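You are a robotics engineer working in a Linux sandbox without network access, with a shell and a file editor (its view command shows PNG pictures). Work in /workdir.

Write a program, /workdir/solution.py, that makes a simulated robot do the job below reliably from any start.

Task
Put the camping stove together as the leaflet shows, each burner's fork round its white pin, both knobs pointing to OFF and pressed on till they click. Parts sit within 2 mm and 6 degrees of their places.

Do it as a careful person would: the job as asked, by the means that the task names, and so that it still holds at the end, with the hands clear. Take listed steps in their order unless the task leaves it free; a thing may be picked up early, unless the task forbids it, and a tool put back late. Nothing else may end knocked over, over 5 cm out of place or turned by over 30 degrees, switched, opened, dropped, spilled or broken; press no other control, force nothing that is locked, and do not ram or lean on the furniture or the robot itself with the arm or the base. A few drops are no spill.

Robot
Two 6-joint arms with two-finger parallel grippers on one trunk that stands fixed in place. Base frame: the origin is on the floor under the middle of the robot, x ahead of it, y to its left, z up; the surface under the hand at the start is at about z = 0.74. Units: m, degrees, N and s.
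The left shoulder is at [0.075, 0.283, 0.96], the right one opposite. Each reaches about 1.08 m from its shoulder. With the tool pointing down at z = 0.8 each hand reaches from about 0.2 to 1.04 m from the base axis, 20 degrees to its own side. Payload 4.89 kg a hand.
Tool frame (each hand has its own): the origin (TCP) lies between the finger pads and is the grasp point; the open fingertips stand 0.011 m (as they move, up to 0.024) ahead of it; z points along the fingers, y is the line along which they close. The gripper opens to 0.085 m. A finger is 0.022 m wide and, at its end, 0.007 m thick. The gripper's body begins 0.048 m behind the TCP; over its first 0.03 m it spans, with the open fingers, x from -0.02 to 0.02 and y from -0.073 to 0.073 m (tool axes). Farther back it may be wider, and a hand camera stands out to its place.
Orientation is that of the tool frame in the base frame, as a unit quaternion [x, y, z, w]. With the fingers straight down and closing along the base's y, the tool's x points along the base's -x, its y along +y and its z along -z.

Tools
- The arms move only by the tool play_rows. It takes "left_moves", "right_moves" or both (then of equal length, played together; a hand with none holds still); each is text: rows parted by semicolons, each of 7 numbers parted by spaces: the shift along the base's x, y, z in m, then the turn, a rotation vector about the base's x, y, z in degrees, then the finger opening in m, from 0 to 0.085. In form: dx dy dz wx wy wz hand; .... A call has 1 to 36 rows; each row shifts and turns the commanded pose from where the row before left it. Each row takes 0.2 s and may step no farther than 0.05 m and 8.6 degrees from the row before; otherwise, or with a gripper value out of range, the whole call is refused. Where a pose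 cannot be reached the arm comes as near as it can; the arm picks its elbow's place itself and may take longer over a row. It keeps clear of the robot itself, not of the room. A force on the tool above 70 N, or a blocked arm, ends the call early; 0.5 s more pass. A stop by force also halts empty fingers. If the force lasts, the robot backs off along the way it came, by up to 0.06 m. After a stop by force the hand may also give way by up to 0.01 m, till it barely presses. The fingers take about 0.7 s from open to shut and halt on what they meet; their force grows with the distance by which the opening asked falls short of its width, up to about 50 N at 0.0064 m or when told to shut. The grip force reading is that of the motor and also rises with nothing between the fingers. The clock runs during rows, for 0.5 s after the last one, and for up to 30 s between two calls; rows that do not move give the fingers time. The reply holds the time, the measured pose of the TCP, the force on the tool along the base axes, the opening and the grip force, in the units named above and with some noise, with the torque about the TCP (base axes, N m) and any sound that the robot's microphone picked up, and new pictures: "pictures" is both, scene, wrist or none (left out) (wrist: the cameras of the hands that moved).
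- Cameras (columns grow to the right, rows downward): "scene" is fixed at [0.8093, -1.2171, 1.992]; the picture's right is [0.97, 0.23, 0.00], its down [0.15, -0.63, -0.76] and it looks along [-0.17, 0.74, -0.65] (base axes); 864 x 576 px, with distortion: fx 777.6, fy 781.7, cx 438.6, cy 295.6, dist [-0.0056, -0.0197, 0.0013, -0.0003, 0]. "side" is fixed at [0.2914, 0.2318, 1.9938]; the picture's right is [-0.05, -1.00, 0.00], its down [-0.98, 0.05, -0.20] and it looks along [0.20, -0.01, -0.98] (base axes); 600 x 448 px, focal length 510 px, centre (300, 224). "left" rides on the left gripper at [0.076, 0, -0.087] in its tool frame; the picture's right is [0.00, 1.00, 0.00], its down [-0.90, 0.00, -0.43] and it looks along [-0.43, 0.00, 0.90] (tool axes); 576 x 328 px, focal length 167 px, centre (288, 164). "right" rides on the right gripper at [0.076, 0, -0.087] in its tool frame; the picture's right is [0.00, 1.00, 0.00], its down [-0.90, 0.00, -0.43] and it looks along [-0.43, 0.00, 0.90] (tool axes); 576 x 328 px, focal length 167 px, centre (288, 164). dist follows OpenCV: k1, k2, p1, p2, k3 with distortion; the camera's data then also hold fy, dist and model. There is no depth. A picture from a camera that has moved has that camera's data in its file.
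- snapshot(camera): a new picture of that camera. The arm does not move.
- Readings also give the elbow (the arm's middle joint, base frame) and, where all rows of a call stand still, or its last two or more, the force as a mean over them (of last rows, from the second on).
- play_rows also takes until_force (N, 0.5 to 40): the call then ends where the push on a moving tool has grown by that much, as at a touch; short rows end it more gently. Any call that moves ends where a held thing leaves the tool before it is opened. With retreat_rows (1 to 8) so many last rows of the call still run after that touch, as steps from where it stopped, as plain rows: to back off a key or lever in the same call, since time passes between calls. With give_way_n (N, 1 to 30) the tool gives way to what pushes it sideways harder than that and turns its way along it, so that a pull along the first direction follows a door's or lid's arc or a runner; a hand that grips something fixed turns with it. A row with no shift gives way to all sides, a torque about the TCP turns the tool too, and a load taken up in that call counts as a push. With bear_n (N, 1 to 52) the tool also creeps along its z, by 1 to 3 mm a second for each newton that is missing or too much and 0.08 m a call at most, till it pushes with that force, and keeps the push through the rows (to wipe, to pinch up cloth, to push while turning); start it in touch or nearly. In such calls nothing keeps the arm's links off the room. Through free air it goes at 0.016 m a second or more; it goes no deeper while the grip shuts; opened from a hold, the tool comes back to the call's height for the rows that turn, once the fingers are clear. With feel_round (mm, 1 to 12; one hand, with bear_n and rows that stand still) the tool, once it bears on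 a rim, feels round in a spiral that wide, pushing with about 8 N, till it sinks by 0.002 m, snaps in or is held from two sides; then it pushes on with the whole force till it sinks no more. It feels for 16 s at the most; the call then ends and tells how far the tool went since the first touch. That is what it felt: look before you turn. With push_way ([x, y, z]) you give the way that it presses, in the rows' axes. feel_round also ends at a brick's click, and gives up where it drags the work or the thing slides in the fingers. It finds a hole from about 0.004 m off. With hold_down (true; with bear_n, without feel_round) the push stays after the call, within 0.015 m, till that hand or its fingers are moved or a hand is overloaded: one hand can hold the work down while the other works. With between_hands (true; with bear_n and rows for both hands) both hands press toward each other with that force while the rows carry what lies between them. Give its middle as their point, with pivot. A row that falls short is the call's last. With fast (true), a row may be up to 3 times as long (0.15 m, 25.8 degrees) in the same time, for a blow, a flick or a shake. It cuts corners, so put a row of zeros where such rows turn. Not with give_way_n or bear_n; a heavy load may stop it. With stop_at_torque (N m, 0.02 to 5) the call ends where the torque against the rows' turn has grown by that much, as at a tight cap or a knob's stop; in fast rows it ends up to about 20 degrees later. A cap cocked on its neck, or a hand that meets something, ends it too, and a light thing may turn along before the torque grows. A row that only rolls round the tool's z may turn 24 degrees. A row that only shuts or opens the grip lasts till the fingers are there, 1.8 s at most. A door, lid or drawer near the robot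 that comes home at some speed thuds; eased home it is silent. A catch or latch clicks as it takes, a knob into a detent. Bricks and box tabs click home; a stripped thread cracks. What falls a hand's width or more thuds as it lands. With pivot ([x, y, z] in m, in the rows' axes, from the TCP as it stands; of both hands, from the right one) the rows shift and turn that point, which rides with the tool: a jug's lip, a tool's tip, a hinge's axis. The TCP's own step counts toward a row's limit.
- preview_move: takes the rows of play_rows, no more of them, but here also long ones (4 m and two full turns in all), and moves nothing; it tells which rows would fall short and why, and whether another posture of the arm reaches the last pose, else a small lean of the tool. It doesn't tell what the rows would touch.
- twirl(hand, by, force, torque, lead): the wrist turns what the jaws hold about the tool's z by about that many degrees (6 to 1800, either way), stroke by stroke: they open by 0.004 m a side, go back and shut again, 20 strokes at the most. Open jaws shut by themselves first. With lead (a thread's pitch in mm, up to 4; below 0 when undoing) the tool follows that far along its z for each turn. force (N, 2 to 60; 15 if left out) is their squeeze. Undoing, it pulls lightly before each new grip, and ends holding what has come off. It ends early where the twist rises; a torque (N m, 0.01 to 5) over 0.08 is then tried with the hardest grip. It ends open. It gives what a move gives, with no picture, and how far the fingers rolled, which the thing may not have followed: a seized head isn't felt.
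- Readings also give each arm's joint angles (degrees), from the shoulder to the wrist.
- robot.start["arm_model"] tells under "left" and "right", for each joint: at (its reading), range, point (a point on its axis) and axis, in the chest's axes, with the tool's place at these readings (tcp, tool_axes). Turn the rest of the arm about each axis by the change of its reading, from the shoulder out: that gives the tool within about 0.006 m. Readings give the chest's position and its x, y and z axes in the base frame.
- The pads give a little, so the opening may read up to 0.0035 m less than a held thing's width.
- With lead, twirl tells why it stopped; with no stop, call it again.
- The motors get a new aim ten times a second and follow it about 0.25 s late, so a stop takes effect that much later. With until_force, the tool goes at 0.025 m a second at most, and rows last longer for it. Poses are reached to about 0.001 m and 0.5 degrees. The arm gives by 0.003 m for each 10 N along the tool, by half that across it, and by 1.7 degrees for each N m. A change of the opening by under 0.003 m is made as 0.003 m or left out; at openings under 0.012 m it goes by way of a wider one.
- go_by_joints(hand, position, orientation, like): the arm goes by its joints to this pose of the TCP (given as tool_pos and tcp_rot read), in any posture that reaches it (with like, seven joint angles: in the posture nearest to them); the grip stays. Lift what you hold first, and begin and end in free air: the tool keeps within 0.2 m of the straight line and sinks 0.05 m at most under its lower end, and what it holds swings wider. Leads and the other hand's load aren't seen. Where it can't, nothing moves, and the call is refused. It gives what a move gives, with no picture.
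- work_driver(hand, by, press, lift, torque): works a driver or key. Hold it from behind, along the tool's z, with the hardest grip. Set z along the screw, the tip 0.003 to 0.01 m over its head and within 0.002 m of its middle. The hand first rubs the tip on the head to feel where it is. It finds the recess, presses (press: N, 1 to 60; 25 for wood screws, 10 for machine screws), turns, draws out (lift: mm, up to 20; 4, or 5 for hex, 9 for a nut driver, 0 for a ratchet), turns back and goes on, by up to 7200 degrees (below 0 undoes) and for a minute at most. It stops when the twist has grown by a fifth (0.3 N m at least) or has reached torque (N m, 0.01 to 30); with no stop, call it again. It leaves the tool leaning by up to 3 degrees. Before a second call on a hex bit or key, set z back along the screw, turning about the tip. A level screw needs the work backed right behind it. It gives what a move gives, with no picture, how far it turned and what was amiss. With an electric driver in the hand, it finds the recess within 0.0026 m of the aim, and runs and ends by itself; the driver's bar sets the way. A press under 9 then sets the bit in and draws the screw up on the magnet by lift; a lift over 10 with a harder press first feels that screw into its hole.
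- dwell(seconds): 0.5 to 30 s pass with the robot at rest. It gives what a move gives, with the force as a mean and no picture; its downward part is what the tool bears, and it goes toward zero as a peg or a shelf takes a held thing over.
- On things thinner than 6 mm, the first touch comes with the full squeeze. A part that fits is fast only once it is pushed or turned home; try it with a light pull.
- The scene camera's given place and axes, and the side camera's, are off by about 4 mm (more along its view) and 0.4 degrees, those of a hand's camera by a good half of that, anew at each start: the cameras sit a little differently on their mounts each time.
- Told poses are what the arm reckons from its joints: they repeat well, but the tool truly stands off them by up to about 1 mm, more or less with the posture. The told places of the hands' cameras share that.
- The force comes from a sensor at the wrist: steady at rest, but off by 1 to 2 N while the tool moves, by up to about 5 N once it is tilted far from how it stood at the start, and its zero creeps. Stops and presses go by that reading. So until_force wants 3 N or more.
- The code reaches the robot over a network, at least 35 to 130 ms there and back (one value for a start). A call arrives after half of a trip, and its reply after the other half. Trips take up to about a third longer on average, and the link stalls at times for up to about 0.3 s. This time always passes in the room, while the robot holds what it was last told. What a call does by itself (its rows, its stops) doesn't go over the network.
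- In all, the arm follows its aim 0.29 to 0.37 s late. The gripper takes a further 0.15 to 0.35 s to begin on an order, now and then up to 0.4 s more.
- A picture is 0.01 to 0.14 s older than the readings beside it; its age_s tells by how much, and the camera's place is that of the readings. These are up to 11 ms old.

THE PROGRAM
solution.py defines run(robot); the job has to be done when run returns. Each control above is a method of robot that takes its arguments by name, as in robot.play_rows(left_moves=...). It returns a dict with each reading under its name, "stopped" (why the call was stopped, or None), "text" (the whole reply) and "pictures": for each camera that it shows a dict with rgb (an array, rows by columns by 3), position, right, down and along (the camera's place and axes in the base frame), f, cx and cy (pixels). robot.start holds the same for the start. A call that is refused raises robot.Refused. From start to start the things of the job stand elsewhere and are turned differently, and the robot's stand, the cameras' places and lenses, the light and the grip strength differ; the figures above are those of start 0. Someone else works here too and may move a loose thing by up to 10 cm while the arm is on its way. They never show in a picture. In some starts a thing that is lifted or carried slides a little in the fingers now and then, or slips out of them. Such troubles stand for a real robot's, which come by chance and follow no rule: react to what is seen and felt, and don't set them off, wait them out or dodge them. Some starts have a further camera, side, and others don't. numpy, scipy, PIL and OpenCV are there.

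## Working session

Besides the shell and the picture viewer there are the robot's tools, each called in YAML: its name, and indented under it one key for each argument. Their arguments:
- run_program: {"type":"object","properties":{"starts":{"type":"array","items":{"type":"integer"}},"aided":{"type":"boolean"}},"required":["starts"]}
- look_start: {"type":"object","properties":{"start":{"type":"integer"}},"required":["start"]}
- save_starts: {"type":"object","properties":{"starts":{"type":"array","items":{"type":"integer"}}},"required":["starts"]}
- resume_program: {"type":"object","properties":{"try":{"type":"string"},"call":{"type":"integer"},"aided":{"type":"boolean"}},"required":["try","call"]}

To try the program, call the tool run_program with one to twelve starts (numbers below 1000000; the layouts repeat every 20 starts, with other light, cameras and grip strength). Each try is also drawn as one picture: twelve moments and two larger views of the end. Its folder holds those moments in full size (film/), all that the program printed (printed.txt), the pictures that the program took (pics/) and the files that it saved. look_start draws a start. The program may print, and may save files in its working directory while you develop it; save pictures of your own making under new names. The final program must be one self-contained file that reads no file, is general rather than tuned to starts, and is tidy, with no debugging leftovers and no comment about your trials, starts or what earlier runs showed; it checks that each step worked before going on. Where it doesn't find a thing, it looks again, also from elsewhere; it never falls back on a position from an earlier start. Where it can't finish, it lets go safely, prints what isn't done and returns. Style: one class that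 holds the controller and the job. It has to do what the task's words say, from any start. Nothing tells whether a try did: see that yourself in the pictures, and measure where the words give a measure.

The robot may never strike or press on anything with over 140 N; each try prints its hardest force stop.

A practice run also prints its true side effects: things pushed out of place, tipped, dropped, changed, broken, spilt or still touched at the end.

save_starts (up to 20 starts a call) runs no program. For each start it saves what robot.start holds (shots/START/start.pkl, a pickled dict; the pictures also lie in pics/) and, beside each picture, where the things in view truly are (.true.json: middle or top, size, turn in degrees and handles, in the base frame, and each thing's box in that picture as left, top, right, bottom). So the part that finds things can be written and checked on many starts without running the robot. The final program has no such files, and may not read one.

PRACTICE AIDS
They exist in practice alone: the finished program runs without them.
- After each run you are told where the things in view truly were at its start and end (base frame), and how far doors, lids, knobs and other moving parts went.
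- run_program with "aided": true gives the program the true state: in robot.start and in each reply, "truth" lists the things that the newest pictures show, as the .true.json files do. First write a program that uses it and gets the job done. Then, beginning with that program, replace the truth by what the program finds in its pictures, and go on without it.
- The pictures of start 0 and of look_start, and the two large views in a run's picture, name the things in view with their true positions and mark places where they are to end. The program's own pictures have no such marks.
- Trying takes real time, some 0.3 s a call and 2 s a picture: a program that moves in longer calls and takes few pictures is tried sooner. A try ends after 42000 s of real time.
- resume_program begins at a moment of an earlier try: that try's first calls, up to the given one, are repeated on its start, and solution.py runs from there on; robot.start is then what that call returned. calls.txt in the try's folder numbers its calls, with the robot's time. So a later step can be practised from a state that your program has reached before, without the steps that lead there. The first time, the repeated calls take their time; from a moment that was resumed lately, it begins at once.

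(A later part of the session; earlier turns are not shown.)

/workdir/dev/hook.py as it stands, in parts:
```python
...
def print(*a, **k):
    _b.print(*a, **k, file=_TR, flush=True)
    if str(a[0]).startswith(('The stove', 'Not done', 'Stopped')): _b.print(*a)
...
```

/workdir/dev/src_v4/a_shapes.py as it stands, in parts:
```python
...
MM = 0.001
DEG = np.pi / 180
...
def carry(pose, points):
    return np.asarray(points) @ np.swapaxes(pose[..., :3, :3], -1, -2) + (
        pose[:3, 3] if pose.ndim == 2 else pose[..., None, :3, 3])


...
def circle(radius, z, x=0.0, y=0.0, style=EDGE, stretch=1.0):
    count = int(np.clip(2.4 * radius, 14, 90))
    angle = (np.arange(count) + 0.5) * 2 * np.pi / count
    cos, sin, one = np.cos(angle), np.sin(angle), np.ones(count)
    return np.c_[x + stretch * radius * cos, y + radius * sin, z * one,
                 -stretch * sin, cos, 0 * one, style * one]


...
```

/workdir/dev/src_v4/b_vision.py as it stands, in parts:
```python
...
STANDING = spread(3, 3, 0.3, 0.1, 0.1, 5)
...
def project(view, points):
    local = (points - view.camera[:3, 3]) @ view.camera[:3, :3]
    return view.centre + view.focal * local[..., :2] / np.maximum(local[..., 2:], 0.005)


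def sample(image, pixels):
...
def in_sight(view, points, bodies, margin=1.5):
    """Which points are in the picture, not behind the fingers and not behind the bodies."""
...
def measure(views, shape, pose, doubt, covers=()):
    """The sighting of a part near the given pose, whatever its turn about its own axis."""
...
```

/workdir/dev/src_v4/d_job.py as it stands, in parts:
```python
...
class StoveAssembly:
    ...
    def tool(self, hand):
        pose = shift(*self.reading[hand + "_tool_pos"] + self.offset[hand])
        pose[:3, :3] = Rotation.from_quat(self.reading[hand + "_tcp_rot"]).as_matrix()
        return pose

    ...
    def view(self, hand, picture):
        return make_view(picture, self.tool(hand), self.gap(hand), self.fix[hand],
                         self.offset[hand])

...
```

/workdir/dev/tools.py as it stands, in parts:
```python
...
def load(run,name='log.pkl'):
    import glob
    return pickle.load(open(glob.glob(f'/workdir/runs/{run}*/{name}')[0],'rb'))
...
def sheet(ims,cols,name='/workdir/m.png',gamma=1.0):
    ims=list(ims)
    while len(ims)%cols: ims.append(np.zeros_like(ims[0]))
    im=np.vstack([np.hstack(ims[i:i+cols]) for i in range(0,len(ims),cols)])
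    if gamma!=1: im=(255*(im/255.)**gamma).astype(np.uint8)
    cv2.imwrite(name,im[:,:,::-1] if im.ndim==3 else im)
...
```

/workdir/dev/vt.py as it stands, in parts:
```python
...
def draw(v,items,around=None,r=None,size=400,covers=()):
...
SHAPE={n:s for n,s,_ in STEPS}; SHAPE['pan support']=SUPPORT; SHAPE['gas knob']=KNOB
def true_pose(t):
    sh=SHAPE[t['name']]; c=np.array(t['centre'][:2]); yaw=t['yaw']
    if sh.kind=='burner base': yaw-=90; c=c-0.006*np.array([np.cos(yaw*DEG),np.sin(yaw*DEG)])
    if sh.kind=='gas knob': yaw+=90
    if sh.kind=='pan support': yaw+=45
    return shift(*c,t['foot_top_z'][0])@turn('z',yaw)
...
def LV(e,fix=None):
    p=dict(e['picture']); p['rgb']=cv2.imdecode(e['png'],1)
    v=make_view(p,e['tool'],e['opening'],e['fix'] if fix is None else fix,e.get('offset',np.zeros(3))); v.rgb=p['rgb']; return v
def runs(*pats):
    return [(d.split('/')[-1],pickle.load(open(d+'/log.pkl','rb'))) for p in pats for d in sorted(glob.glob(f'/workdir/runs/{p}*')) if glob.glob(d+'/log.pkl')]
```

run_program:
  starts: [48,49,50,51,52,53]
  aided: false

```text
start 48: the program ran to its end; ended at 516 s after 203 calls; force stops 0; side effects: none; picture: runs/014_start48/film.png
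truly, at the start (base frame, m): large drip ring middle [0.5, -0.318, 0.747], turned 95.0 degrees; large burner base middle [0.381, 0.404, 0.751], turned -41.0 degrees; large flame ring middle [0.391, 0.006, 0.746], turned -6.0 degrees; large burner top middle [0.393, 0.171, 0.747], turned -25.0 degrees; pan support middle [0.593, 0.552, 0.766], turned -1.0 degrees; small drip ring middle [0.413, 0.522, 0.747], turned -85.0 degrees; small burner base middle [0.449, -0.123, 0.751], turned 149.0 degrees; small flame ring middle [0.41, 0.293, 0.746], turned 57.0 degrees; small burner top middle [0.407, 0.084, 0.747], turned 29.0 degrees; pan support middle [0.693, -0.162, 0.766], turned -78.0 degrees; gas knob middle [0.389, 0.613, 0.753], turned -164.0 degrees; gas knob middle [0.632, -0.326, 0.753], turned -25.0 degrees; camping stove middle [0.577, 0.15, 0.791], turned -90.0 degrees; leaflet middle [0.856, 0.183, 0.873], turned -87.0 degrees
truly, at the end (base frame, m): large drip ring middle [0.589, 0.25, 0.817], turned 79.0 degrees; large burner base middle [0.584, 0.25, 0.829], turned -90.0 degrees; large flame ring middle [0.589, 0.25, 0.841], turned -36.0 degrees; large burner top middle [0.59, 0.251, 0.849], turned -25.0 degrees; pan support middle [0.59, 0.25, 0.836], turned 0.0 degrees; small drip ring middle [0.591, 0.051, 0.817], turned -71.0 degrees; small burner base middle [0.583, 0.05, 0.829], turned -90.0 degrees; small flame ring middle [0.59, 0.05, 0.841], turned 57.0 degrees; small burner top middle [0.59, 0.05, 0.849], turned 29.0 degrees; pan support middle [0.59, 0.051, 0.836], turned 0.0 degrees; gas knob middle [0.488, 0.195, 0.825], turned -90.0 degrees; gas knob middle [0.488, 0.105, 0.825], turned -90.0 degrees
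The stove is assembled.

start 49: the program ran to its end; ended at 549 s after 203 calls; force stops 0; side effects: none; picture: runs/014_start49/film.png
truly, at the start (base frame, m): large drip ring middle [0.367, -0.343, 0.747], turned 139.0 degrees; large burner base middle [0.311, 0.363, 0.751], turned -159.0 degrees; large flame ring middle [0.33, -0.003, 0.746], turned -107.0 degrees; large burner top middle [0.44, 0.38, 0.747], turned 107.0 degrees; pan support middle [0.616, 0.404, 0.766], turned -85.0 degrees; small drip ring middle [0.457, 0.621, 0.747], turned -122.0 degrees; small burner base middle [0.345, -0.145, 0.751], turned -179.0 degrees; small flame ring middle [0.329, 0.262, 0.746], turned 22.0 degrees; small burner top middle [0.331, 0.162, 0.747], turned 135.0 degrees; pan support middle [0.547, -0.212, 0.766], turned -96.0 degrees; gas knob middle [0.358, 0.476, 0.753], turned -12.0 degrees; gas knob middle [0.521, -0.391, 0.753], turned 0.0 degrees; camping stove middle [0.527, 0.1, 0.791], turned -90.0 degrees; leaflet middle [0.796, -0.024, 0.873], turned -98.0 degrees
truly, at the end (base frame, m): large drip ring middle [0.539, 0.2, 0.817], turned 110.0 degrees; large burner base middle [0.534, 0.2, 0.829], turned -90.0 degrees; large flame ring middle [0.54, 0.2, 0.841], turned -106.0 degrees; large burner top middle [0.54, 0.2, 0.849], turned 152.0 degrees; pan support middle [0.54, 0.2, 0.836], turned -90.0 degrees; small drip ring middle [0.54, 0.001, 0.817], turned -122.0 degrees; small burner base middle [0.534, 0.0, 0.829], turned -90.0 degrees; small flame ring middle [0.539, 0.0, 0.841], turned 22.0 degrees; small burner top middle [0.54, 0.0, 0.849], turned 135.0 degrees; pan support middle [0.54, 0.0, 0.836],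 turned -180.0 degrees; gas knob middle [0.438, 0.145, 0.825], turned -90.0 degrees; gas knob middle [0.438, 0.055, 0.825], turned -90.0 degrees
The stove is assembled.

start 50: the program ran to its end; ended at 643 s after 256 calls; force stops 0; side effects: none; picture: runs/014_start50/film.png
truly, at the start (base frame, m): large drip ring middle [0.473, -0.263, 0.747], turned 79.0 degrees; large burner base middle [0.404, 0.47, 0.751], turned 158.0 degrees; large flame ring middle [0.439, 0.052, 0.746], turned -73.0 degrees; large burner top middle [0.423, 0.328, 0.747], turned 25.0 degrees; pan support middle [0.668, 0.539, 0.766], turned -101.0 degrees; small drip ring middle [0.491, 0.639, 0.747], turned 34.0 degrees; small burner base middle [0.488, -0.084, 0.751], turned -30.0 degrees; small flame ring middle [0.492, 0.445, 0.746], turned 96.0 degrees; small burner top middle [0.399, -0.097, 0.747], turned 17.0 degrees; pan support middle [0.665, -0.121, 0.766], turned -173.0 degrees; gas knob middle [0.747, 0.741, 0.753], turned 60.0 degrees; gas knob middle [0.749, -0.263, 0.753], turned 178.0 degrees; camping stove middle [0.627, 0.2, 0.791], turned -90.0 degrees
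truly, at the end (base frame, m): large drip ring middle [0.64, 0.3, 0.817], turned 80.0 degrees; large burner base middle [0.633, 0.3, 0.829], turned -90.0 degrees; large flame ring middle [0.639, 0.299, 0.841], turned -75.0 degrees; large burner top middle [0.64, 0.299, 0.849], turned 26.0 degrees; pan support middle [0.639, 0.3, 0.836], turned -90.0 degrees; small drip ring middle [0.639, 0.1, 0.817], turned 34.0 degrees; small burner base middle [0.633, 0.1, 0.829], turned -90.0 degrees; small flame ring middle [0.64, 0.1, 0.841], turned 126.0 degrees; small burner top middle [0.64, 0.099, 0.849], turned 16.0 degrees; pan support middle [0.64, 0.1, 0.836], turned -180.0 degrees; gas knob middle [0.538, 0.245, 0.825], turned -90.0 degrees; gas knob middle [0.538, 0.155, 0.825], turned -89.0 degrees
The stove is assembled.

start 51: the program ran to its end; ended at 560 s after 208 calls; force stops 0; side effects: none; picture: runs/014_start51/film.png
truly, at the start (base frame, m): large drip ring middle [0.609, -0.324, 0.747], turned -109.0 degrees; large burner base middle [0.606, 0.516, 0.751], turned -95.0 degrees; large flame ring middle [0.604, 0.012, 0.746], turned 170.0 degrees; large burner top middle [0.609, 0.398, 0.747], turned -57.0 degrees; pan support middle [0.885, 0.485, 0.766], turned 64.0 degrees; small drip ring middle [0.647, 0.632, 0.747], turned -172.0 degrees; small burner base middle [0.675, -0.447, 0.751], turned 17.0 degrees; small flame ring middle [0.569, 0.309, 0.746], turned 8.0 degrees; small burner top middle [0.568, 0.13, 0.747], turned -28.0 degrees; pan support middle [0.787, -0.213, 0.766], turned -91.0 degrees; gas knob middle [0.743, 0.494, 0.753], turned -37.0 degrees; gas knob middle [0.898, -0.243, 0.753], turned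 20.0 degrees; camping stove middle [0.777, 0.1, 0.791], turned -90.0 degrees
truly, at the end (base frame, m): large drip ring middle [0.789, 0.201, 0.817], turned -109.0 degrees; large burner base middle [0.784, 0.2, 0.829], turned -90.0 degrees; large flame ring middle [0.79, 0.2, 0.841], turned 170.0 degrees; large burner top middle [0.791, 0.2, 0.849], turned -57.0 degrees; pan support middle [0.79, 0.2, 0.836], turned 180.0 degrees; small drip ring middle [0.789, 0.0, 0.817], turned -173.0 degrees; small burner base middle [0.784, 0.0, 0.829], turned -90.0 degrees; small flame ring middle [0.789, 0.0, 0.841], turned 9.0 degrees; small burner top middle [0.79, 0.0, 0.849], turned -28.0 degrees; pan support middle [0.79, 0.0, 0.836], turned -90.0 degrees; gas knob middle [0.688, 0.145, 0.825], turned -90.0 degrees; gas knob middle [0.688, 0.055, 0.825], turned -90.0 degrees
The stove is assembled.

start 52: the program ran to its end; ended at 651 s after 254 calls; force stops 0; side effects: none; picture: runs/014_start52/film.png
truly, at the start (base frame, m): large drip ring middle [0.325, -0.324, 0.747], turned -68.0 degrees; large burner base middle [0.33, 0.377, 0.751], turned 131.0 degrees; large flame ring middle [0.266, -0.072, 0.746], turned 112.0 degrees; large burner top middle [0.267, 0.166, 0.747], turned -49.0 degrees; pan support middle [0.629, 0.469, 0.766], turned 119.0 degrees; small drip ring middle [0.332, 0.565, 0.747], turned 143.0 degrees; small burner base middle [0.351, -0.152, 0.751], turned 163.0 degrees; small flame ring middle [0.303, 0.272, 0.746], turned 100.0 degrees; small burner top middle [0.247, 0.051, 0.747], turned 85.0 degrees; pan support middle [0.59, -0.288, 0.766], turned 13.0 degrees; gas knob middle [0.43, 0.371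, 0.753], turned 174.0 degrees; gas knob middle [0.312, -0.43, 0.753], turned 92.0 degrees; camping stove middle [0.477, 0.1, 0.791], turned -90.0 degrees; leaflet middle [0.758, 0.12, 0.873], turned -93.0 degrees
truly, at the end (base frame, m): large drip ring middle [0.49, 0.201, 0.817], turned -98.0 degrees; large burner base middle [0.484, 0.2, 0.829], turned -90.0 degrees; large flame ring middle [0.49, 0.2, 0.841], turned 112.0 degrees; large burner top middle [0.49, 0.2, 0.849], turned -49.0 degrees; pan support middle [0.49, 0.2, 0.836], turned 0.0 degrees; small drip ring middle [0.489, 0.001, 0.817], turned 158.0 degrees; small burner base middle [0.483, 0.0, 0.829], turned -90.0 degrees; small flame ring middle [0.489, 0.0, 0.841], turned 114.0 degrees; small burner top middle [0.489, 0.0, 0.849], turned 81.0 degrees; pan support middle [0.49, 0.0, 0.836], turned 0.0 degrees; gas knob middle [0.388, 0.145, 0.825], turned -90.0 degrees; gas knob middle [0.388, 0.055, 0.825], turned -90.0 degrees
The stove is assembled.

start 53: the program ran to its end; ended at 550 s after 202 calls; force stops 0; side effects: none; picture: runs/014_start53/film.png
truly, at the start (base frame, m): large drip ring middle [0.363, -0.24, 0.747], turned 92.0 degrees; large burner base middle [0.453, 0.356, 0.751], turned 91.0 degrees; large flame ring middle [0.289, -0.033, 0.746], turned 63.0 degrees; large burner top middle [0.365, 0.168, 0.747], turned -89.0 degrees; pan support middle [0.608, 0.435, 0.766], turned 164.0 degrees; small drip ring middle [0.409, 0.491, 0.747], turned -4.0 degrees; small burner base middle [0.302, -0.126, 0.751], turned 10.0 degrees; small flame ring middle [0.31, 0.251, 0.746], turned -108.0 degrees; small burner top middle [0.348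, 0.077, 0.747], turned 19.0 degrees; pan support middle [0.62, -0.221, 0.766], turned -102.0 degrees; gas knob middle [0.413, 0.611, 0.753], turned 113.0 degrees; gas knob middle [0.568, -0.392, 0.753], turned -149.0 degrees; camping stove middle [0.527, 0.1, 0.791], turned -90.0 degrees; leaflet middle [0.834, 0.062, 0.873], turned -94.0 degrees
truly, at the end (base frame, m): large drip ring middle [0.539, 0.201, 0.817], turned 93.0 degrees; large burner base middle [0.534, 0.2, 0.829], turned -89.0 degrees; large flame ring middle [0.54, 0.2, 0.841], turned 63.0 degrees; large burner top middle [0.541, 0.2, 0.849], turned -89.0 degrees; pan support middle [0.54, 0.2, 0.836], turned -180.0 degrees; small drip ring middle [0.539, 0.001, 0.817], turned 10.0 degrees; small burner base middle [0.534, 0.0, 0.829], turned -91.0 degrees; small flame ring middle [0.54, 0.0, 0.841], turned -105.0 degrees; small burner top middle [0.539, 0.0, 0.849], turned 19.0 degrees; pan support middle [0.54, 0.0, 0.836], turned -90.0 degrees; gas knob middle [0.438, 0.145, 0.825], turned -90.0 degrees; gas knob middle [0.438, 0.055, 0.825], turned -91.0 degrees
The stove is assembled.
```

```bash
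cd /workdir; ls runs/014_start48 runs/014_start48/film | head -40; cat runs/014_start48/printed.txt | head; ls runs | tail -8
```

```text
runs/014_start48:
calls.txt
film
film.png
pics
printed.txt
solution.py

runs/014_start48/film:
00_0s.png
01_32s.png
02_55s.png
03_90s.png
04_117s.png
05_147s.png
06_175s.png
07_220s.png
08_275s.png
09_342s.png
10_422s.png
11_516s.png
The stove is assembled.
013_start46
013_start47
014_start48
014_start49
014_start50
014_start51
014_start52
014_start53
```

View /workdir/runs/014_start52/film.png

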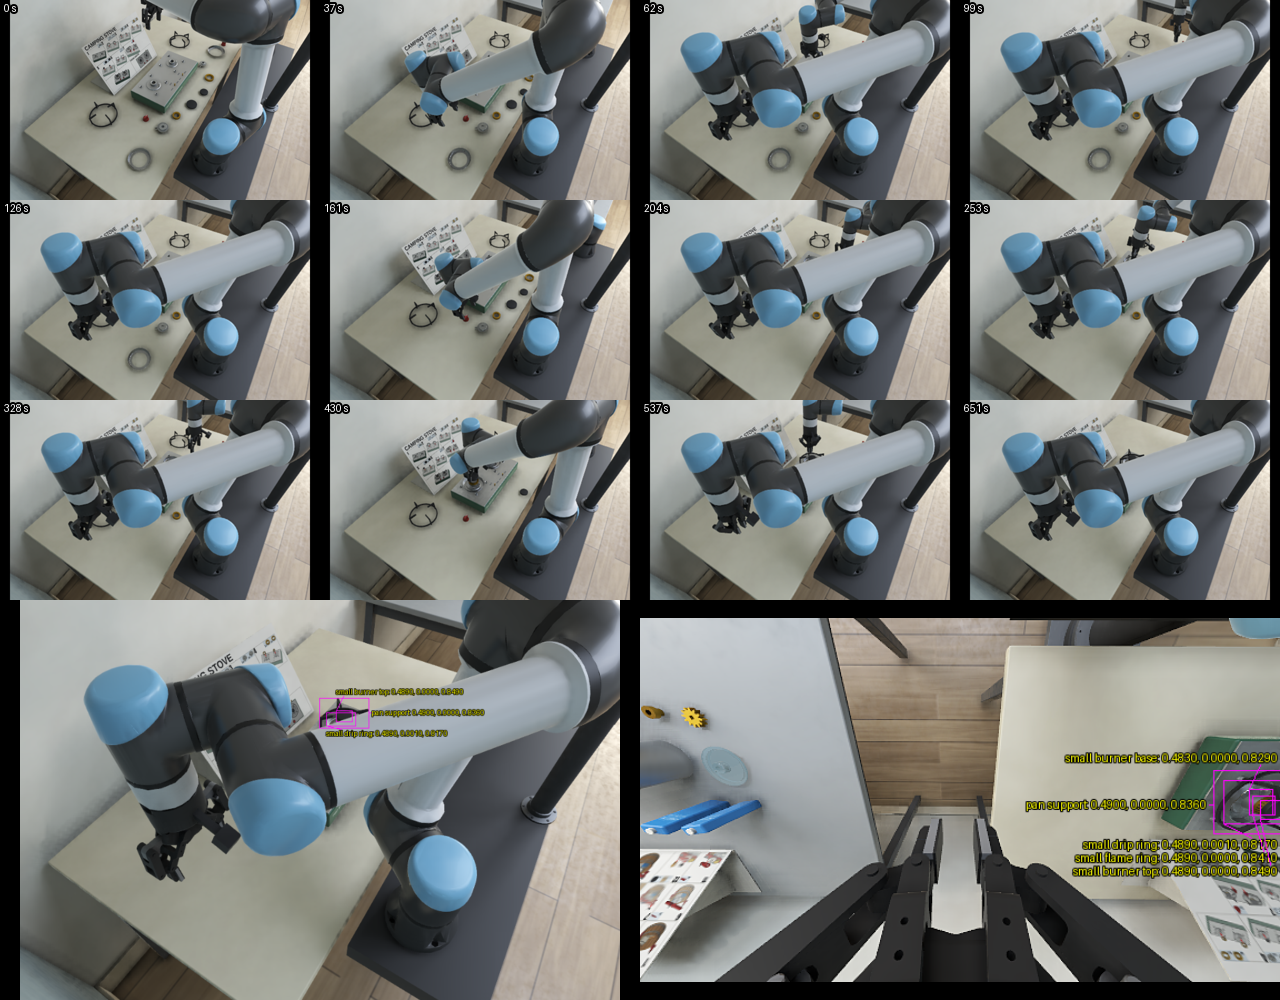

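```bash
cd /workdir; awk '/== small burner top/{f=1} f' runs/013_start44/trace.txt | grep -v "^  follow" | cut -c1-210 | head -60
```

```text
== small burner top #218 v86 t=622
  plan #220 v86 right cost 2.1 take (382.7 44.9 763.1 y0.0 t0.0) put (591.0 1.1 865.4 y0.3 t0.0) w46 rest 0
  scan #221 v87 Stop 0.89 (382 46 y-0)
  close #222 v88 (382.2 45.4 738.6 y-0.0 t0.0) score 0.96  TRUE [0.382, 0.044, 0.747] y-174.0 t0 z0.74
  grip #227 v88 True gap 45.5
  DROP #230 v88 small burner top row 8 of 13 (521.5 15.9 888.9 y0.1 t0.4)
  HUNT #232 v89 small burner top [591.1   1.3 926.8]
  make_out #234 v90 1 small burner top (563.5 74.9 806.6 y137.2 t3.3) score 0.81 
  make_out #240 v94 4 small burner top (564.9 76.3 805.3 y137.5 t0.8) score 0.76  TRUE [0.565, 0.075, 0.817] y176.0 t180 z0.81
  FOUND #240 v94 small burner top (564.9 76.3 805.3 y137.5 t0.8) score 0.76  rel [-25.7 -24.7  -3.5]  TRUE [0.565, 0.075, 0.817] y176.0 t180 z0.81
  ASIDE #240 v94 small burner top
  plan #241 v94 left cost 4.9 take (565.1 81.3 832.4 y-87.5 t0.8) put (380.5 100.0 765.9 y0.3 t0.0) w46 rest 0
  grip #247 v95 True gap 45.5
  down #250 v95 True -3.3 [0.0, 1.1, 0.9]
  HUNT #252 v96 small burner top [381.6 100.7 803.8]
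  make_out #253 v97 1 small burner top (387.0 101.4 752.2 y-13.5 t177.7) score 0.85 
  make_out #258 v101 4 small burner top (387.3 101.4 753.3 y-50.5 t179.2) score 0.79 
  FOUND #258 v101 small burner top (387.3 101.4 753.3 y-50.5 t179.2) score 0.79  rel [-203.1    1.4  -55.4] 
  ASIDE #258 v101 small burner top
   #260 preview left hand would fall short: row 6, 7, 8 (row 6: the arm would meet the robot's body; short by 0.008 m and 2.0 degrees; another posture of the arm reaches the last pose)
  plan #261 v101 right cost 19.2 take (383.9 90.3 761.0 y-107.7 t59.4) put (368.9 -70.0 765.7 y-29.7 t51.6) w46 rest 68
   SHORT #266 v102 right (384.3 90.1 800.2 y-107.3 t59.6) (382.5 91.7 803.0 y-107.2 t59.7) []
  grip #266 v103 False gap 62.0
  HUNT #266 v103 small burner top [384.3  90.1 800.2]
  make_out #268 v104 1 small burner top (388.2 100.1 753.5 y136.9 t169.7) score 0.85 
  make_out #273 v108 4 small burner top (387.3 101.5 735.2 y-85.0 t0.3) score 0.81 
  FOUND #273 v108 small burner top (387.4 101.6 738.4 y-85.0 t0.0) score 0.91 stands rel [-203.1    1.5  -70.3] 
 review #273 v108
  sits? #275 v109 small flame ring 1 [ 0.7  0.   0.5 -0.4 -0.1 -0. ] score 0.79 
  sits? #276 v110 large burner top 1 [ 0.3  0.1  0.3 -0.1 -0.1 -0. ] score 0.85 
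== small burner top #276 v110 t=846
  plan #278 v110 right cost 2.2 take (387.4 101.6 763.0 y-10.0 t0.0) put (591.0 0.6 865.2 y0.3 t0.0) w46 rest 0
  scan #279 v111 Stop 0.94 (387 102 y0)
  close #280 v112 (385.9 101.8 738.3 y0.0 t0.0) score 0.68 
  grip #283 v112 True gap 45.5
  held #285 v113 [-1.8 -0.   3.6 -0.  -0.5  0. ] m0.79 SLID (593.0 0.6 859.5 y0.5 t0.6)  TRUE [0.592, -0.001, 0.872] y-86.0 t180 z0.865
  held #286 v114 [-0.3 -0.2 -0.1  0.  -0.   0. ] m0.80  (590.1 0.9 861.3 y0.0 t0.3)  TRUE [0.589, 0.0, 0.874] y-86.0 t179 z0.866
  down #288 v114 True 1.7 [-0.4, 0.6, 0.7]
  place #288 v114 True gap 45.5 (588.1 1.1 871.4 y-0.2 t0.1)
  sits? #290 v115 small burner top 1 [ 0.3 -0.1  1.1  0.1 -0.9 -0. ] score 0.83  TRUE [0.59, 0.0, 0.855] y-86.0 t180 z0.848
== large pan support #290 v115 t=878
  plan #292 v115 left cost 2.2 take (616.0 421.7 801.3 y-19.6 t0.1) put (623.3 234.6 871.3 y45.0 t0.0) w5 rest 0
  scan #293 v116 support 0.75 (614 499 y72); knob 0.60 (726 615 y136)
  plan #294 v116 left cost 2.2 take (658.2 484.5 801.2 y-18.2 t0.0) put (623.3 234.6 871.3 y45.0 t0.0) w5 rest 0
  scan #295 v117 support 0.83 (614 499 y72); knob 0.65 (727 615 y127)
  close #296 v118 (613.8 499.0 739.2 y161.9 t0.0) score 0.84  TRUE [0.614, 0.499, 0.766] y-63.0 t0 z0.74
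  grip #299 v118 True gap 5.0
  held #301 v119 [-0.6  0.3  0.1  0.1  0.1 -0.1] m0.80  (590.1 202.0 884.5 y45.1 t0.4)  TRUE [0.59, 0.201, 0.912] y0.0 t0 z0.885
  held #302 v120 [-0.7  0.3 -0.1  0.1  0.2 -0.1] m0.81  (589.8 200.9 828.5 y45.5 t0.2)  TRUE [0.589, 0.2, 0.856] y0.0 t0 z0.829
  down #304 v120 True 0.5 [0.0, 0.6, 0.3]
  place #304 v120 True gap 5.0 (622.9 233.7 871.4 y45.3 t0.5)
  sits? #306 v121 pan support 1 [ 0.4 -0.4 -0.1 -0.1  0.1  0.3] score 0.79  TRUE [0.59, 0.2, 0.836] y0.0 t0 z0.81
== small pan support #306 v121 t=918
  plan #308 v121 right cost 0.9 take (693.8 -243.6 801.1 y-34.3 t0.0) put (624.0 -32.3 871.5 y-44.8 t0.0) w5 rest 0
  scan #309 v122 support 0.82 (655 -217 y56); knob 0.71 (542 -384 y-173)
  close #310 v123 (655.2 -217.1 738.9 y55.8 t0.1) score 0.87  TRUE [0.655, -0.218, 0.766] y-79.0 t0 z0.74
  grip #314 v123 True gap 5.0
   #315 STOP stopped in row 2 (right hand): the held thing left the tool; the commanded pose is now the measured one
  LIFT failed #315 v123 gap 0.0
  HUNT #317 v124 pan support [ 694.1 -243.8  856.7]
```

```bash
cd /workdir; awk '/== large burner base/{f=1} /== small burner base/{f=0} f' runs/013_start44/trace.txt | cut -c1-190 | head -60; cat dev/t17.py
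```

```text
== large burner base #51 v27 t=173
  plan #52 v27 left cost 2.3 take (389.3 421.9 765.1 y113.4 t0.0) put (589.6 201.0 843.8 y-39.8 t0.0) w56 rest 0
  scan #53 v28 Sflame 0.78 (378 250 y0); support 0.77 (572 437 y70); Lbase 0.53 (388 422 y-27)
  close #54 v29 (388.5 422.7 738.6 y-26.1 t0.0) score 0.63  TRUE [0.394, 0.419, 0.751] y63.0 t0 z0.74
  grip #57 v29 True gap 55.4
  held #59 v30 [ 0.7  0.5  0.2 -0.  -0.1  0.2] m0.50  (588.7 200.9 861.8 y-180.0 t0.4)  TRUE [0.583, 0.201, 0.875] y-95.0 t0 z0.863
  follow #59 v30 (590.3 100.9 808.3 y0.4 t0.0)
  held #60 v31 [ 0.6  0.8  0.1 -0.  -0.1  0.2] m0.48  (589.9 201.3 842.1 y-179.8 t0.2)  TRUE [0.584, 0.201, 0.855] y-94.0 t0 z0.844
  follow #60 v31 (590.6 101.0 808.6 y0.4 t0.0)
  down #63 v31 False 8.8 [0.7, 1.1, -0.4]
  held #64 v32 [ 0.9  0.4 -0.7 -0.1  9.8 -0.7] m0.49 SLID (587.7 202.4 843.8 y-178.9 t10.0)  TRUE [0.583, 0.201, 0.857] y-96.0 t11 z0.838
  follow #64 v32 (590.7 100.9 808.6 y0.3 t0.0)
  down #67 v32 False 8.5 [1.4, -0.8, 0.6]
  held #68 v33 [-3.9  0.4  4.4  0.1  7.4 -2.7] m0.49 SLID (591.9 199.4 839.3 y-176.9 t7.5)  TRUE [0.583, 0.202, 0.857] y-96.0 t11 z0.837
  follow #68 v33 (590.4 101.0 808.8 y0.4 t0.0)
  held #69 v34 [-0.1 -0.  -0.1  0.   0.  -0.1] m0.52  (590.2 200.7 842.7 y-179.8 t0.2)  TRUE [0.58, 0.205, 0.859] y-99.0 t3 z0.845
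  follow #69 v34 (590.6 100.9 809.1 y0.3 t0.0)
  down #74 v34 False 8.2 [0.3, 1.4, 1.8]
  held #75 v35 [-0.   0.  -0.1  0.   0.  -0.1] m0.51  (589.3 201.4 842.8 y-179.2 t0.3)  TRUE [0.579, 0.206, 0.859] y-98.0 t3 z0.845
  follow #75 v35 (590.5 100.9 809.1 y0.3 t0.0)
  down #78 v35 False 8.4 [0.5, 1.0, 1.6]
  held #79 v36 [-0.2 -0.  -0.1  0.   0.1 -0.1] m0.53  (589.5 201.2 842.5 y-179.8 t0.2)  TRUE [0.579, 0.205, 0.859] y-99.0 t4 z0.844
  follow #79 v36 (590.7 100.9 809.1 y0.3 t0.0)
  down #83 v36 False 8.2 [0.5, 0.1, 2.1]
  held #84 v37 [-0.2 -0.2 -0.1  0.   0.1 -0.1] m0.51  (589.8 200.5 842.6 y-179.8 t0.2)  TRUE [0.579, 0.205, 0.859] y-99.0 t4 z0.845
  follow #84 v37 (590.3 100.8 809.2 y0.3 t0.0)
  down #87 v37 False 8.4 [0.7, 1.1, 1.0]
  place #88 v38 False gap 54.8 (582.3 206.6 871.4 y-43.3 t17.1)
  down #90 v38 True 1.3 [0.7, 0.6, 0.9]
  HUNT #92 v39 large burner base [388.9 421.8 806.8]
  make_out #93 v40 1 large burner base (383.9 262.5 748.5 y-63.5 t25.0) score 0.25 
  make_out #93 v40 1 large burner base (393.1 417.3 738.7 y-32.4 t3.9) score 0.55 
  make_out #97 v44 4 large burner base (392.0 417.3 738.9 y-32.5 t0.5) score 0.52  TRUE [0.397, 0.413, 0.751] y57.0 t0 z0.74
  FOUND #97 v44 large burner base (392.1 417.0 738.6 y-32.3 t0.0) score 0.51 stands rel [-196.6  317.2  -70.6]  TRUE [0.397, 0.413, 0.751] y57.0 t0 z0.74
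 review #97 v44
  follow #98 v45 (590.5 100.7 808.7 y0.3 t0.0)
  sits? #98 v45 large drip ring 1 [ 0.2  0.4 -1.8 -0.3  0.6  0. ] score 0.54  TRUE [0.59, 0.2, 0.817] y77.0 t0 z0.81
  follow #99 v46 (589.9 101.0 809.1 y0.2 t0.0)
  sits? #99 v46 small drip ring 1 [ 1.6  0.8 -1.6 -0.4  0.5  0. ] score 0.54  TRUE [0.59, 0.001, 0.817] y-58.0 t0 z0.81
  follow #100 v47 (589.9 101.0 808.6 y0.3 t0.0)
  sits? #100 v47 small drip ring 2 [0.7 0.8 0.2 1.2 2.3 0. ] score 0.51  TRUE [0.59, 0.001, 0.817] y-58.0 t0 z0.81
== large burner base #100 v47 t=308
  plan #101 v47 left cost 3.1 take (392.1 417.0 765.3 y127.7 t0.0) put (589.4 201.0 843.3 y-19.7 t0.0) w56 rest 0
  scan #102 v48 Sflame 0.79 (378 250 y0); support 0.77 (572 437 y70); Lbase 0.54 (392 417 y-32)
  close #103 v49 (392.4 417.0 738.6 y-32.0 t0.0) score 0.57  TRUE [0.397, 0.413, 0.751] y57.0 t0 z0.74
  grip #107 v49 True gap 55.4
  held #109 v50 [-0.4  0.8 -0.2 -0.  -0.2  0.3] m0.61  (590.8 201.1 861.2 y-179.8 t0.3)  TRUE [0.584, 0.2, 0.874] y-90.0 t0 z0.862
  follow #109 v50 (590.4 101.1 809.1 y0.4 t0.0)
  held #110 v51 [-0.5  0.7 -0.1  0.  -0.2  0.3] m0.57  (589.6 201.2 842.7 y-179.8 t0.2)  TRUE [0.583, 0.2, 0.856] y-90.0 t0 z0.844
  follow #110 v51 (590.6 101.0 808.8 y0.4 t0.0)
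  down #112 v51 True -0.1 [0.1, 0.8, 0.8]
  place #112 v51 True gap 55.4 (589.4 200.5 843.4 y-19.3 t0.3)
  follow #114 v52 (590.3 101.2 808.8 y0.4 t0.0)
  sits? #114 v52 large burner base 1 [ 0.1 -0.1 -0.4  0.5 -1.3 -0.5] score 0.71  TRUE [0.583, 0.2, 0.829] y-90.0 t0 z0.818
exec(open('/workdir/dev/vt.py').read())
name,L=runs(sys.argv[1])[0]
ims=[]
for i in map(int,sys.argv[2:]):
    e=L[i]; v=LV(e); items=[]
    if 'held' in e['notes']:
        sh=SHAPE[e['part']]; items=[(sh,v.tool@e['notes']['held'][1])]
    ims.append(draw(v,items,r=1.6))
    print(i,e['ctx'],[(t['name'],t['centre'],t['yaw'],t['tilt']) for t in e['truth'] or [] if 'large' in t['name'] or 'support' in t['name']])
sheet(ims,2)
```

```bash
cd /workdir; cat > dev/t22.py <<'EOF'
exec(open('/workdir/dev/vt.py').read())
name,L=runs(sys.argv[1])[0]
ims=[]
for i in map(int,sys.argv[2:]):
    e=L[i]; v=LV(e); items=[]; n=e['notes']
    if 'held' in n: sh=SHAPE[e['part'].replace('large pan','pan').replace('small pan','pan').replace('left ','').replace('right ','')]; P=v.tool@n['held'][1]
    elif 'seat' in n: sh=SHAPE[n['seat'][0]]; P=e['stove']@n['seat'][2]
    elif 'upright' in n: sh=SHAPE[e['part'].replace('large pan','pan').replace('small pan','pan').replace('left ','').replace('right ','')]; P=n['upright']
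    elif 'make_out' in n: sh=SHAPE[n['make_out'][-1][0]]; P=n['make_out'][-1][3]
    else: print('nothing',i); continue
    ims.append(draw(v,[],carry(P,(0,0,0.01)),sh.radius*1.9,300))
    ims.append(draw(v,[(sh,P)],carry(P,(0,0,0.01)),sh.radius*1.9,300))
sheet(ims,4)
EOF
python3 dev/t22.py 013_start44 29 30 31 50 108 112 114 115
```

```text
(no output)
```

View /workdir/m.png

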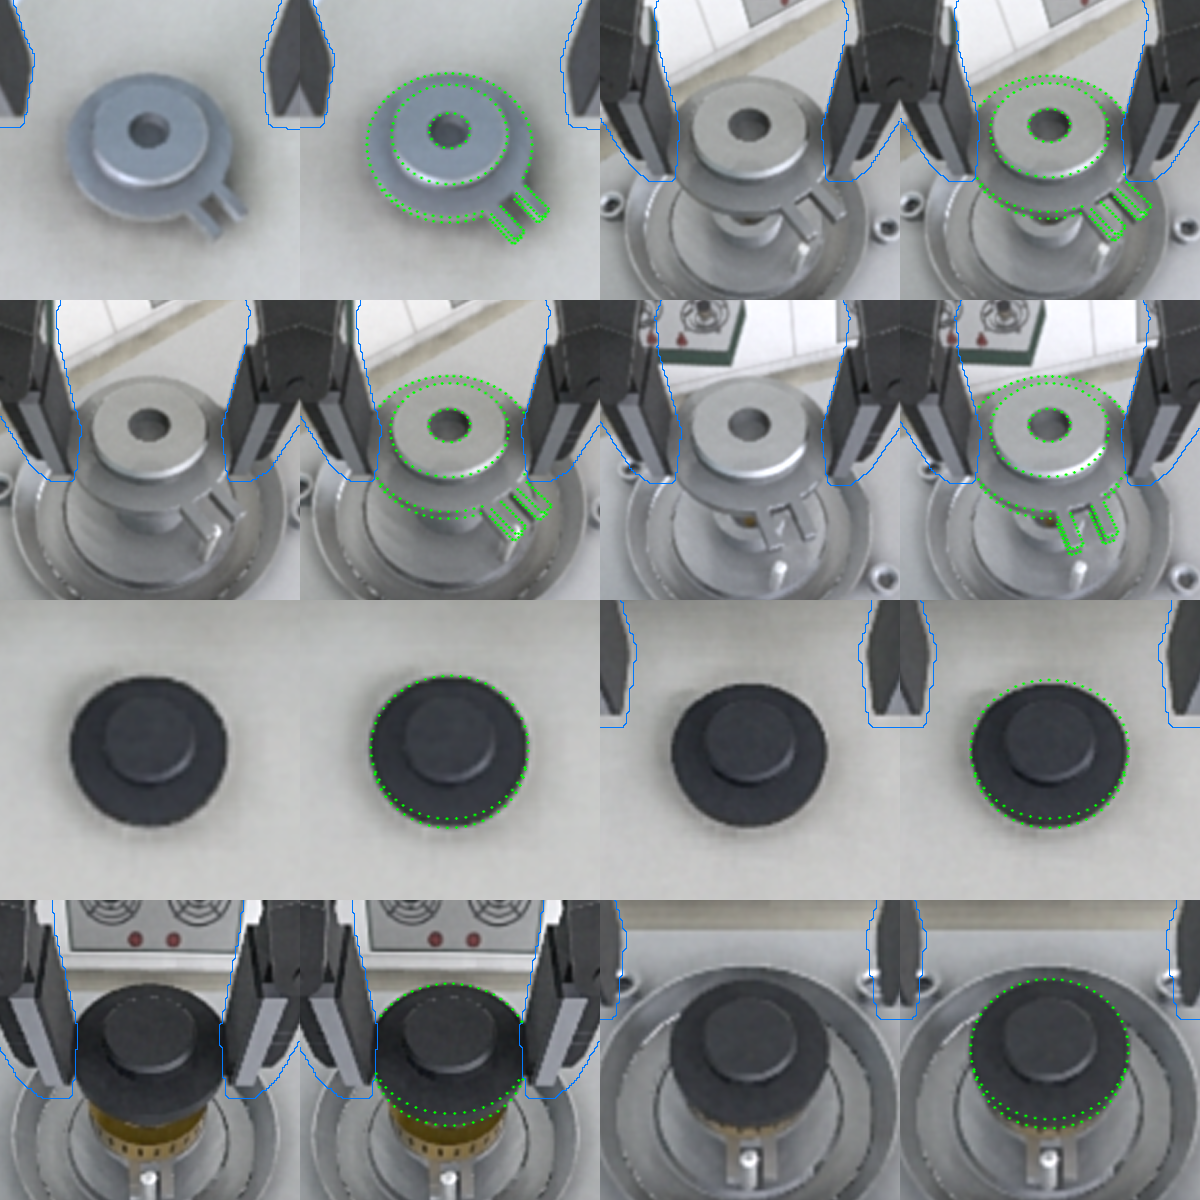

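```bash
cd /workdir/runs; for d in $(ls -d 01[0-3]_* 00[7-9]_*| sort -V); do f=$d/trace.txt; [ -f $f ] || f=$d/printed.txt; grep -B1 -A1 "left the tool" $f | grep -v "^--" | cut -c1-110 | tr '\n' '|' | sed "s/^/$d /; s/; the commanded pose[^|]*//g; s/stopped in //g; s/the held thing left the tool/SLIP/g" | grep . ; done | cut -c1-420; grep -l "left the tool" 014*/calls.txt; grep -c . 014*/calls.txt; head -5 014_start50/calls.txt | cut -c1-200
```

```text
007_start1   close #27 v21 (430.1 -320.9 739.8 y0.0 t0.1) score 0.62  TRUE [0.431, -0.321, 0.747] y-91.0 t0 z0.74|   #31 STOP row 3 (left hand): SLIP|  pick #31 v22 False gap 0.0|  pick #158 v71 True gap 4.8|   #159 STOP row 12 (left hand): SLIP|  place #159 v72 False gap 0.0 (547.8 405.0 918.6 y-56.3 t0.1)|
007_start11    #73 heard thud|   #73 STOP row 8 (right hand): SLIP|  place #73 v39 False gap 8.4 (701.3 -337.5 874.0 y62.5 t0.3)|
007_start15   close #46 v25 (310.0 600.2 738.5 y0.0 t0.1) score 0.50  TRUE [0.31, 0.6, 0.747] y-58.0 t0 z0.74|   #50 STOP row 3 (left hand): SLIP|  pick #50 v26 False gap 0.0|
010_start5    #173 heard thud|   #173 STOP row 11 (left hand): SLIP|  LOST at (636.5 427.7 955.1 y67.0 t0.4)|  pick #195 v76 True gap 8.9|   #196 STOP row 13 (left hand): SLIP|  LOST at (579.3 219.4 954.7 y30.1 t0.2)|
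010_start6    #106 heard thud|   #106 STOP row 6 (left hand): SLIP|  LOST at (417.0 205.8 922.5 y-0.2 t0.6)|
010_start13   pick #152 v56 True gap 4.9|   #153 STOP row 4 (right hand): SLIP|  LOST at (645.3 -262.5 961.2 y-56.9 t0.3)|  pick #175 v70 False gap 0.0|   #176 STOP row 1 (right hand): SLIP|  scan #177 v71 |
011_start21   pick #86 v39 True gap 53.0|   #87 STOP row 4 (left hand): SLIP|  DROP large flame ring row 9 of 15 (460.0 133.8 884.7 y-22.4 t10.2)|
011_start22    #131 heard thud|   #131 STOP row 10 (left hand): SLIP|  DROP pan support row 14 of 22 (571.6 245.9 946.7 y16.1 t0.1)|
011_start26    #68 heard thud|   #68 STOP row 9 (left hand): SLIP|  DROP small burner base row 26 of 31 (532.2 25.9 880.2 y24.7 t0.2)|
012_start28   grip #83 v38 True gap 53.6|   #85 STOP row 4 (left hand): SLIP|  place #86 v39 False gap 0.0 (391.3 5.1 883.1 y29.9 t0.1)|  grip #105 v49 True gap 53.1|   #106 STOP row 2 (left hand): SLIP|  LIFT failed #106 v49 gap 42.3|
012_start31   grip #117 v50 True gap 56.8|   #118 STOP row 2 (left hand): SLIP|  LIFT failed #118 v50 gap 35.2|
012_start38   grip #87 v38 True gap 53.3|   #89 STOP row 5 (left hand): SLIP|  place #90 v39 False gap 34.3 (360.6 -71.8 883.7 y0.2 t0.3)|
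013_start41    #58 heard thud|   #58 STOP row 13 (left hand): SLIP|  down #59 v30 True -4.0 [0.5, -1.3, -0.3]|
013_start42   grip #252 v99 True gap 4.8|   #253 STOP row 2 (right hand): SLIP|  LIFT failed #253 v99 gap 0.0|
013_start44   grip #314 v123 True gap 5.0|   #315 STOP row 2 (right hand): SLIP|  LIFT failed #315 v123 gap 0.0|  grip #333 v134 True gap 5.0|   #335 STOP row 5 (right hand): SLIP|  place #336 v135 False gap 0.0 (687.6 -182.4 946.0 y55.8 t0.4)|
014_start48/calls.txt:203
014_start49/calls.txt:203
014_start50/calls.txt:256
014_start51/calls.txt:208
014_start52/calls.txt:254
014_start53/calls.txt:202
1 5.5 s play_rows
2 8.4 s play_rows
3 13.0 s play_rows
4 17.4 s play_rows
5 22.2 s play_rows
```

```bash
cd /workdir; cat > dev/t23.py <<'EOF'
exec(open('/workdir/dev/vt.py').read())
name,L=runs('013_start44')[0]
sh=SHAPE['small burner top']
ang=np.arange(0,360,5)*DEG
ims=[]
for i in (90,91,92,93,94,97,98,99,100,101,105,106,107,108,112):
    v=LV(L[i]); c=(0.5649,0.0763,0.8088) if i<96 else (0.3873,0.1014,0.7386)
    rs=np.arange(8,20,0.5)
    P=np.array(c)+MM*np.stack([rs[:,None]*np.cos(ang),rs[:,None]*np.sin(ang),14+0*rs[:,None]*ang],-1)
    g=np.log(sample(v.image,project(v,P)).mean(-1))
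    print(i,'%.0f'%(np.linalg.norm(v.camera[:3,3]-c)*1000),' '.join('%3.0f'%x for x in 100*(g.mean(1)-g.mean())))
    ims.append(cv2.resize(np.clip((g-g.mean())*400+128,0,255).astype(np.uint8),(288,96),interpolation=cv2.INTER_NEAREST)[...,None].repeat(3,2))
print(rs)
sheet(ims,4)
EOF
python3 dev/t23.py
```

```text
90 226   4   4   4   5   5   6   8   9   9   7   2  -4 -10 -17 -21 -23 -22 -18 -11  -3   5  13  20  27
91 181  13  13  13  13  13  14  14  14  11   6  -0  -7 -13 -15 -16 -14 -13 -11 -10  -8  -6  -5  -4  -3
92 207  19  19  19  19  19  19  19  18  15   8  -4 -18 -30 -32 -27 -19 -13 -10  -8  -7  -5  -4  -1   2
93 209   2   2   2   2   3   4   7  11  12  10   4  -8 -21 -29 -32 -29 -22 -14  -3   6  14  21  27  32
94 203  10   9   9   9  10  12  14  15  14   9   3  -5 -12 -17 -18 -18 -16 -15 -14 -11  -8  -1   7  16
97 295  11  11  11  11  10   9   7   4   1  -2  -4  -6  -6  -6  -6  -5  -5  -5  -5  -5  -5  -6  -6  -4
98 192  11  11  11  11  11  11  10   8   5   1  -4  -8 -10 -11 -11 -10  -8  -7  -6  -5  -4  -3  -3  -2
99 209  14  14  14  14  14  13  11   8   3  -5 -14 -24 -28 -25 -18 -12  -8  -6  -5  -3  -0   6  14  24
100 209   4   4   5   5   5   6   6   6   5   3  -1  -6 -11 -15 -18 -19 -18 -16 -12  -6   4  14  24  33
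101 203   8   8   7   7   8   9  11  13  14  10   3  -5 -12 -17 -18 -16 -14 -13 -13 -12  -8  -1   9  22
105 203  11  12  12  12  12  11  10   7   3  -3  -7 -10 -11 -10  -9  -8  -7  -6  -5  -4  -3  -2  -2  -2
106 225  16  16  16  16  16  15  12   7  -1 -10 -18 -23 -23 -20 -14  -9  -6  -4  -3  -2  -1   1   6  15
107 227   7   7   7   7   7   7   8  10  10   9   5  -2  -8 -13 -16 -16 -15 -14 -13 -11  -7   0  10  21
108 205   7   7   7   7   8   9  13  16  17  13   5  -6 -15 -18 -16 -12 -10  -9  -9 -10 -10  -8  -1  12
112 162   8   9   9   9   8   8  10  13  16  13   5  -7 -19 -25 -24 -19 -14 -13 -13 -12  -8   2  15  27
[ 8.   8.5  9.   9.5 10.  10.5 11.  11.5 12.  12.5 13.  13.5 14.  14.5 15.  15.5 16.  16.5 17.  17.5 18.  18.5 19.  19.5]
```

View /workdir/m.png

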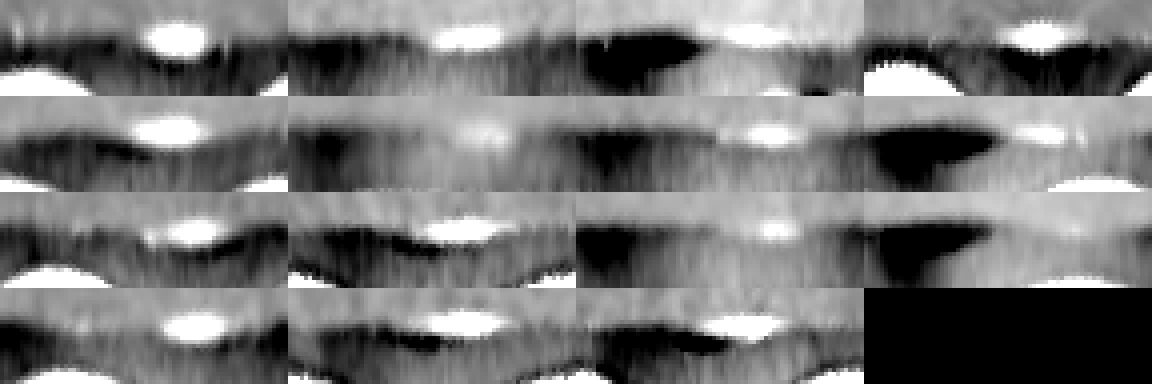

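```bash
cd /workdir; cat > dev/t24.py <<'EOF'
exec(open('/workdir/dev/vt.py').read())
def stem_contrast(view, shape, pose):
    rings = np.array([[circle(shape.radius / MM - 9.6, z)[:, :3] * (s, s, 1) for s in (0.88, 1.12)]
             for z in 10 + np.sign(pose[2, 2]) * np.array([4, 7, 10])]) * MM
    grey = sample(view.image, project(view, carry(pose, rings))).mean(-1) + 1e-3
    return np.median(np.log(grey[:, 0] / grey[:, 1]), axis=-1).max()
import collections
res=collections.defaultdict(list)
for d in sorted(glob.glob('/workdir/runs/01[0-3]_*')):
    try: L=pickle.load(open(d+'/log.pkl','rb'))
    except Exception: continue
    name=d.split('/')[-1]
    for i,e in enumerate(L):
        T=[t for t in e['truth'] or [] if 'burner top' in t['name']]
        if not T: continue
        v=None
        for t in T:
            if not (t['tilt']<3 or t['tilt']>177) or t['foot_top_z'][0]>0.85: continue
            sh=SHAPE[t['name']]; P=true_pose(t)
            v=v or LV(e)
            dist=np.linalg.norm(v.camera[:3,3]-P[:3,3])
            if dist>0.42 or in_sight(v,carry(P,sh.points),[]).mean()<0.9: continue
            s=measure([v],sh,P,STANDING)
            if s.score<0.5: continue
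            res[t['tilt']>90, t['foot_top_z'][0]>0.8].append((round(float(stem_contrast(v,sh,s.pose)),3),name,i,int(dist*1000),e['ctx'][-2:]))
for k,r in res.items():
    r.sort(); print(k,len(r),np.percentile([x[0] for x in r],(0,5,50,95,99,100)).round(3).tolist())
    for x in (r[:5] if k[0] else r[-5:]): print('   ',x)
EOF
time python3 dev/t24.py
```

```text
(False, False) 1398 [-0.022, -0.008, 0.007, 0.028, 0.036, 0.047]
    (0.041, '010_start4', 11, 306, ['calibrate'])
    (0.041, '012_start38', 10, 308, ['calibrate'])
    (0.043, '012_start36', 3, 323, ['calibrate'])
    (0.044, '011_start26', 11, 292, ['calibrate'])
    (0.047, '012_start39', 5, 306, ['calibrate'])
(False, True) 697 [-0.029, -0.009, 0.002, 0.022, 0.042, 0.074]
    (0.056, '013_start41', 123, 197, ['install'])
    (0.061, '012_start35', 74, 265, ['review', 'sits'])
    (0.063, '012_start36', 78, 267, ['review', 'sits'])
    (0.065, '012_start32', 75, 263, ['review', 'sits'])
    (0.074, '013_start41', 136, 261, ['review', 'sits'])
(True, True) 10 [0.192, 0.209, 0.289, 0.311, 0.311, 0.311]
    (0.192, '013_start44', 95, 185, ['set_aside', 'grip'])
    (0.229, '013_start44', 136, 335, ['install', 'let_go'])
    (0.252, '013_start44', 94, 201, ['install', 'hunt'])
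    (0.274, '013_start44', 91, 180, ['install', 'hunt'])
    (0.279, '013_start44', 90, 224, ['install', 'hunt'])
real	1m59.737s
user	1m58.329s
sys	0m1.125s
```

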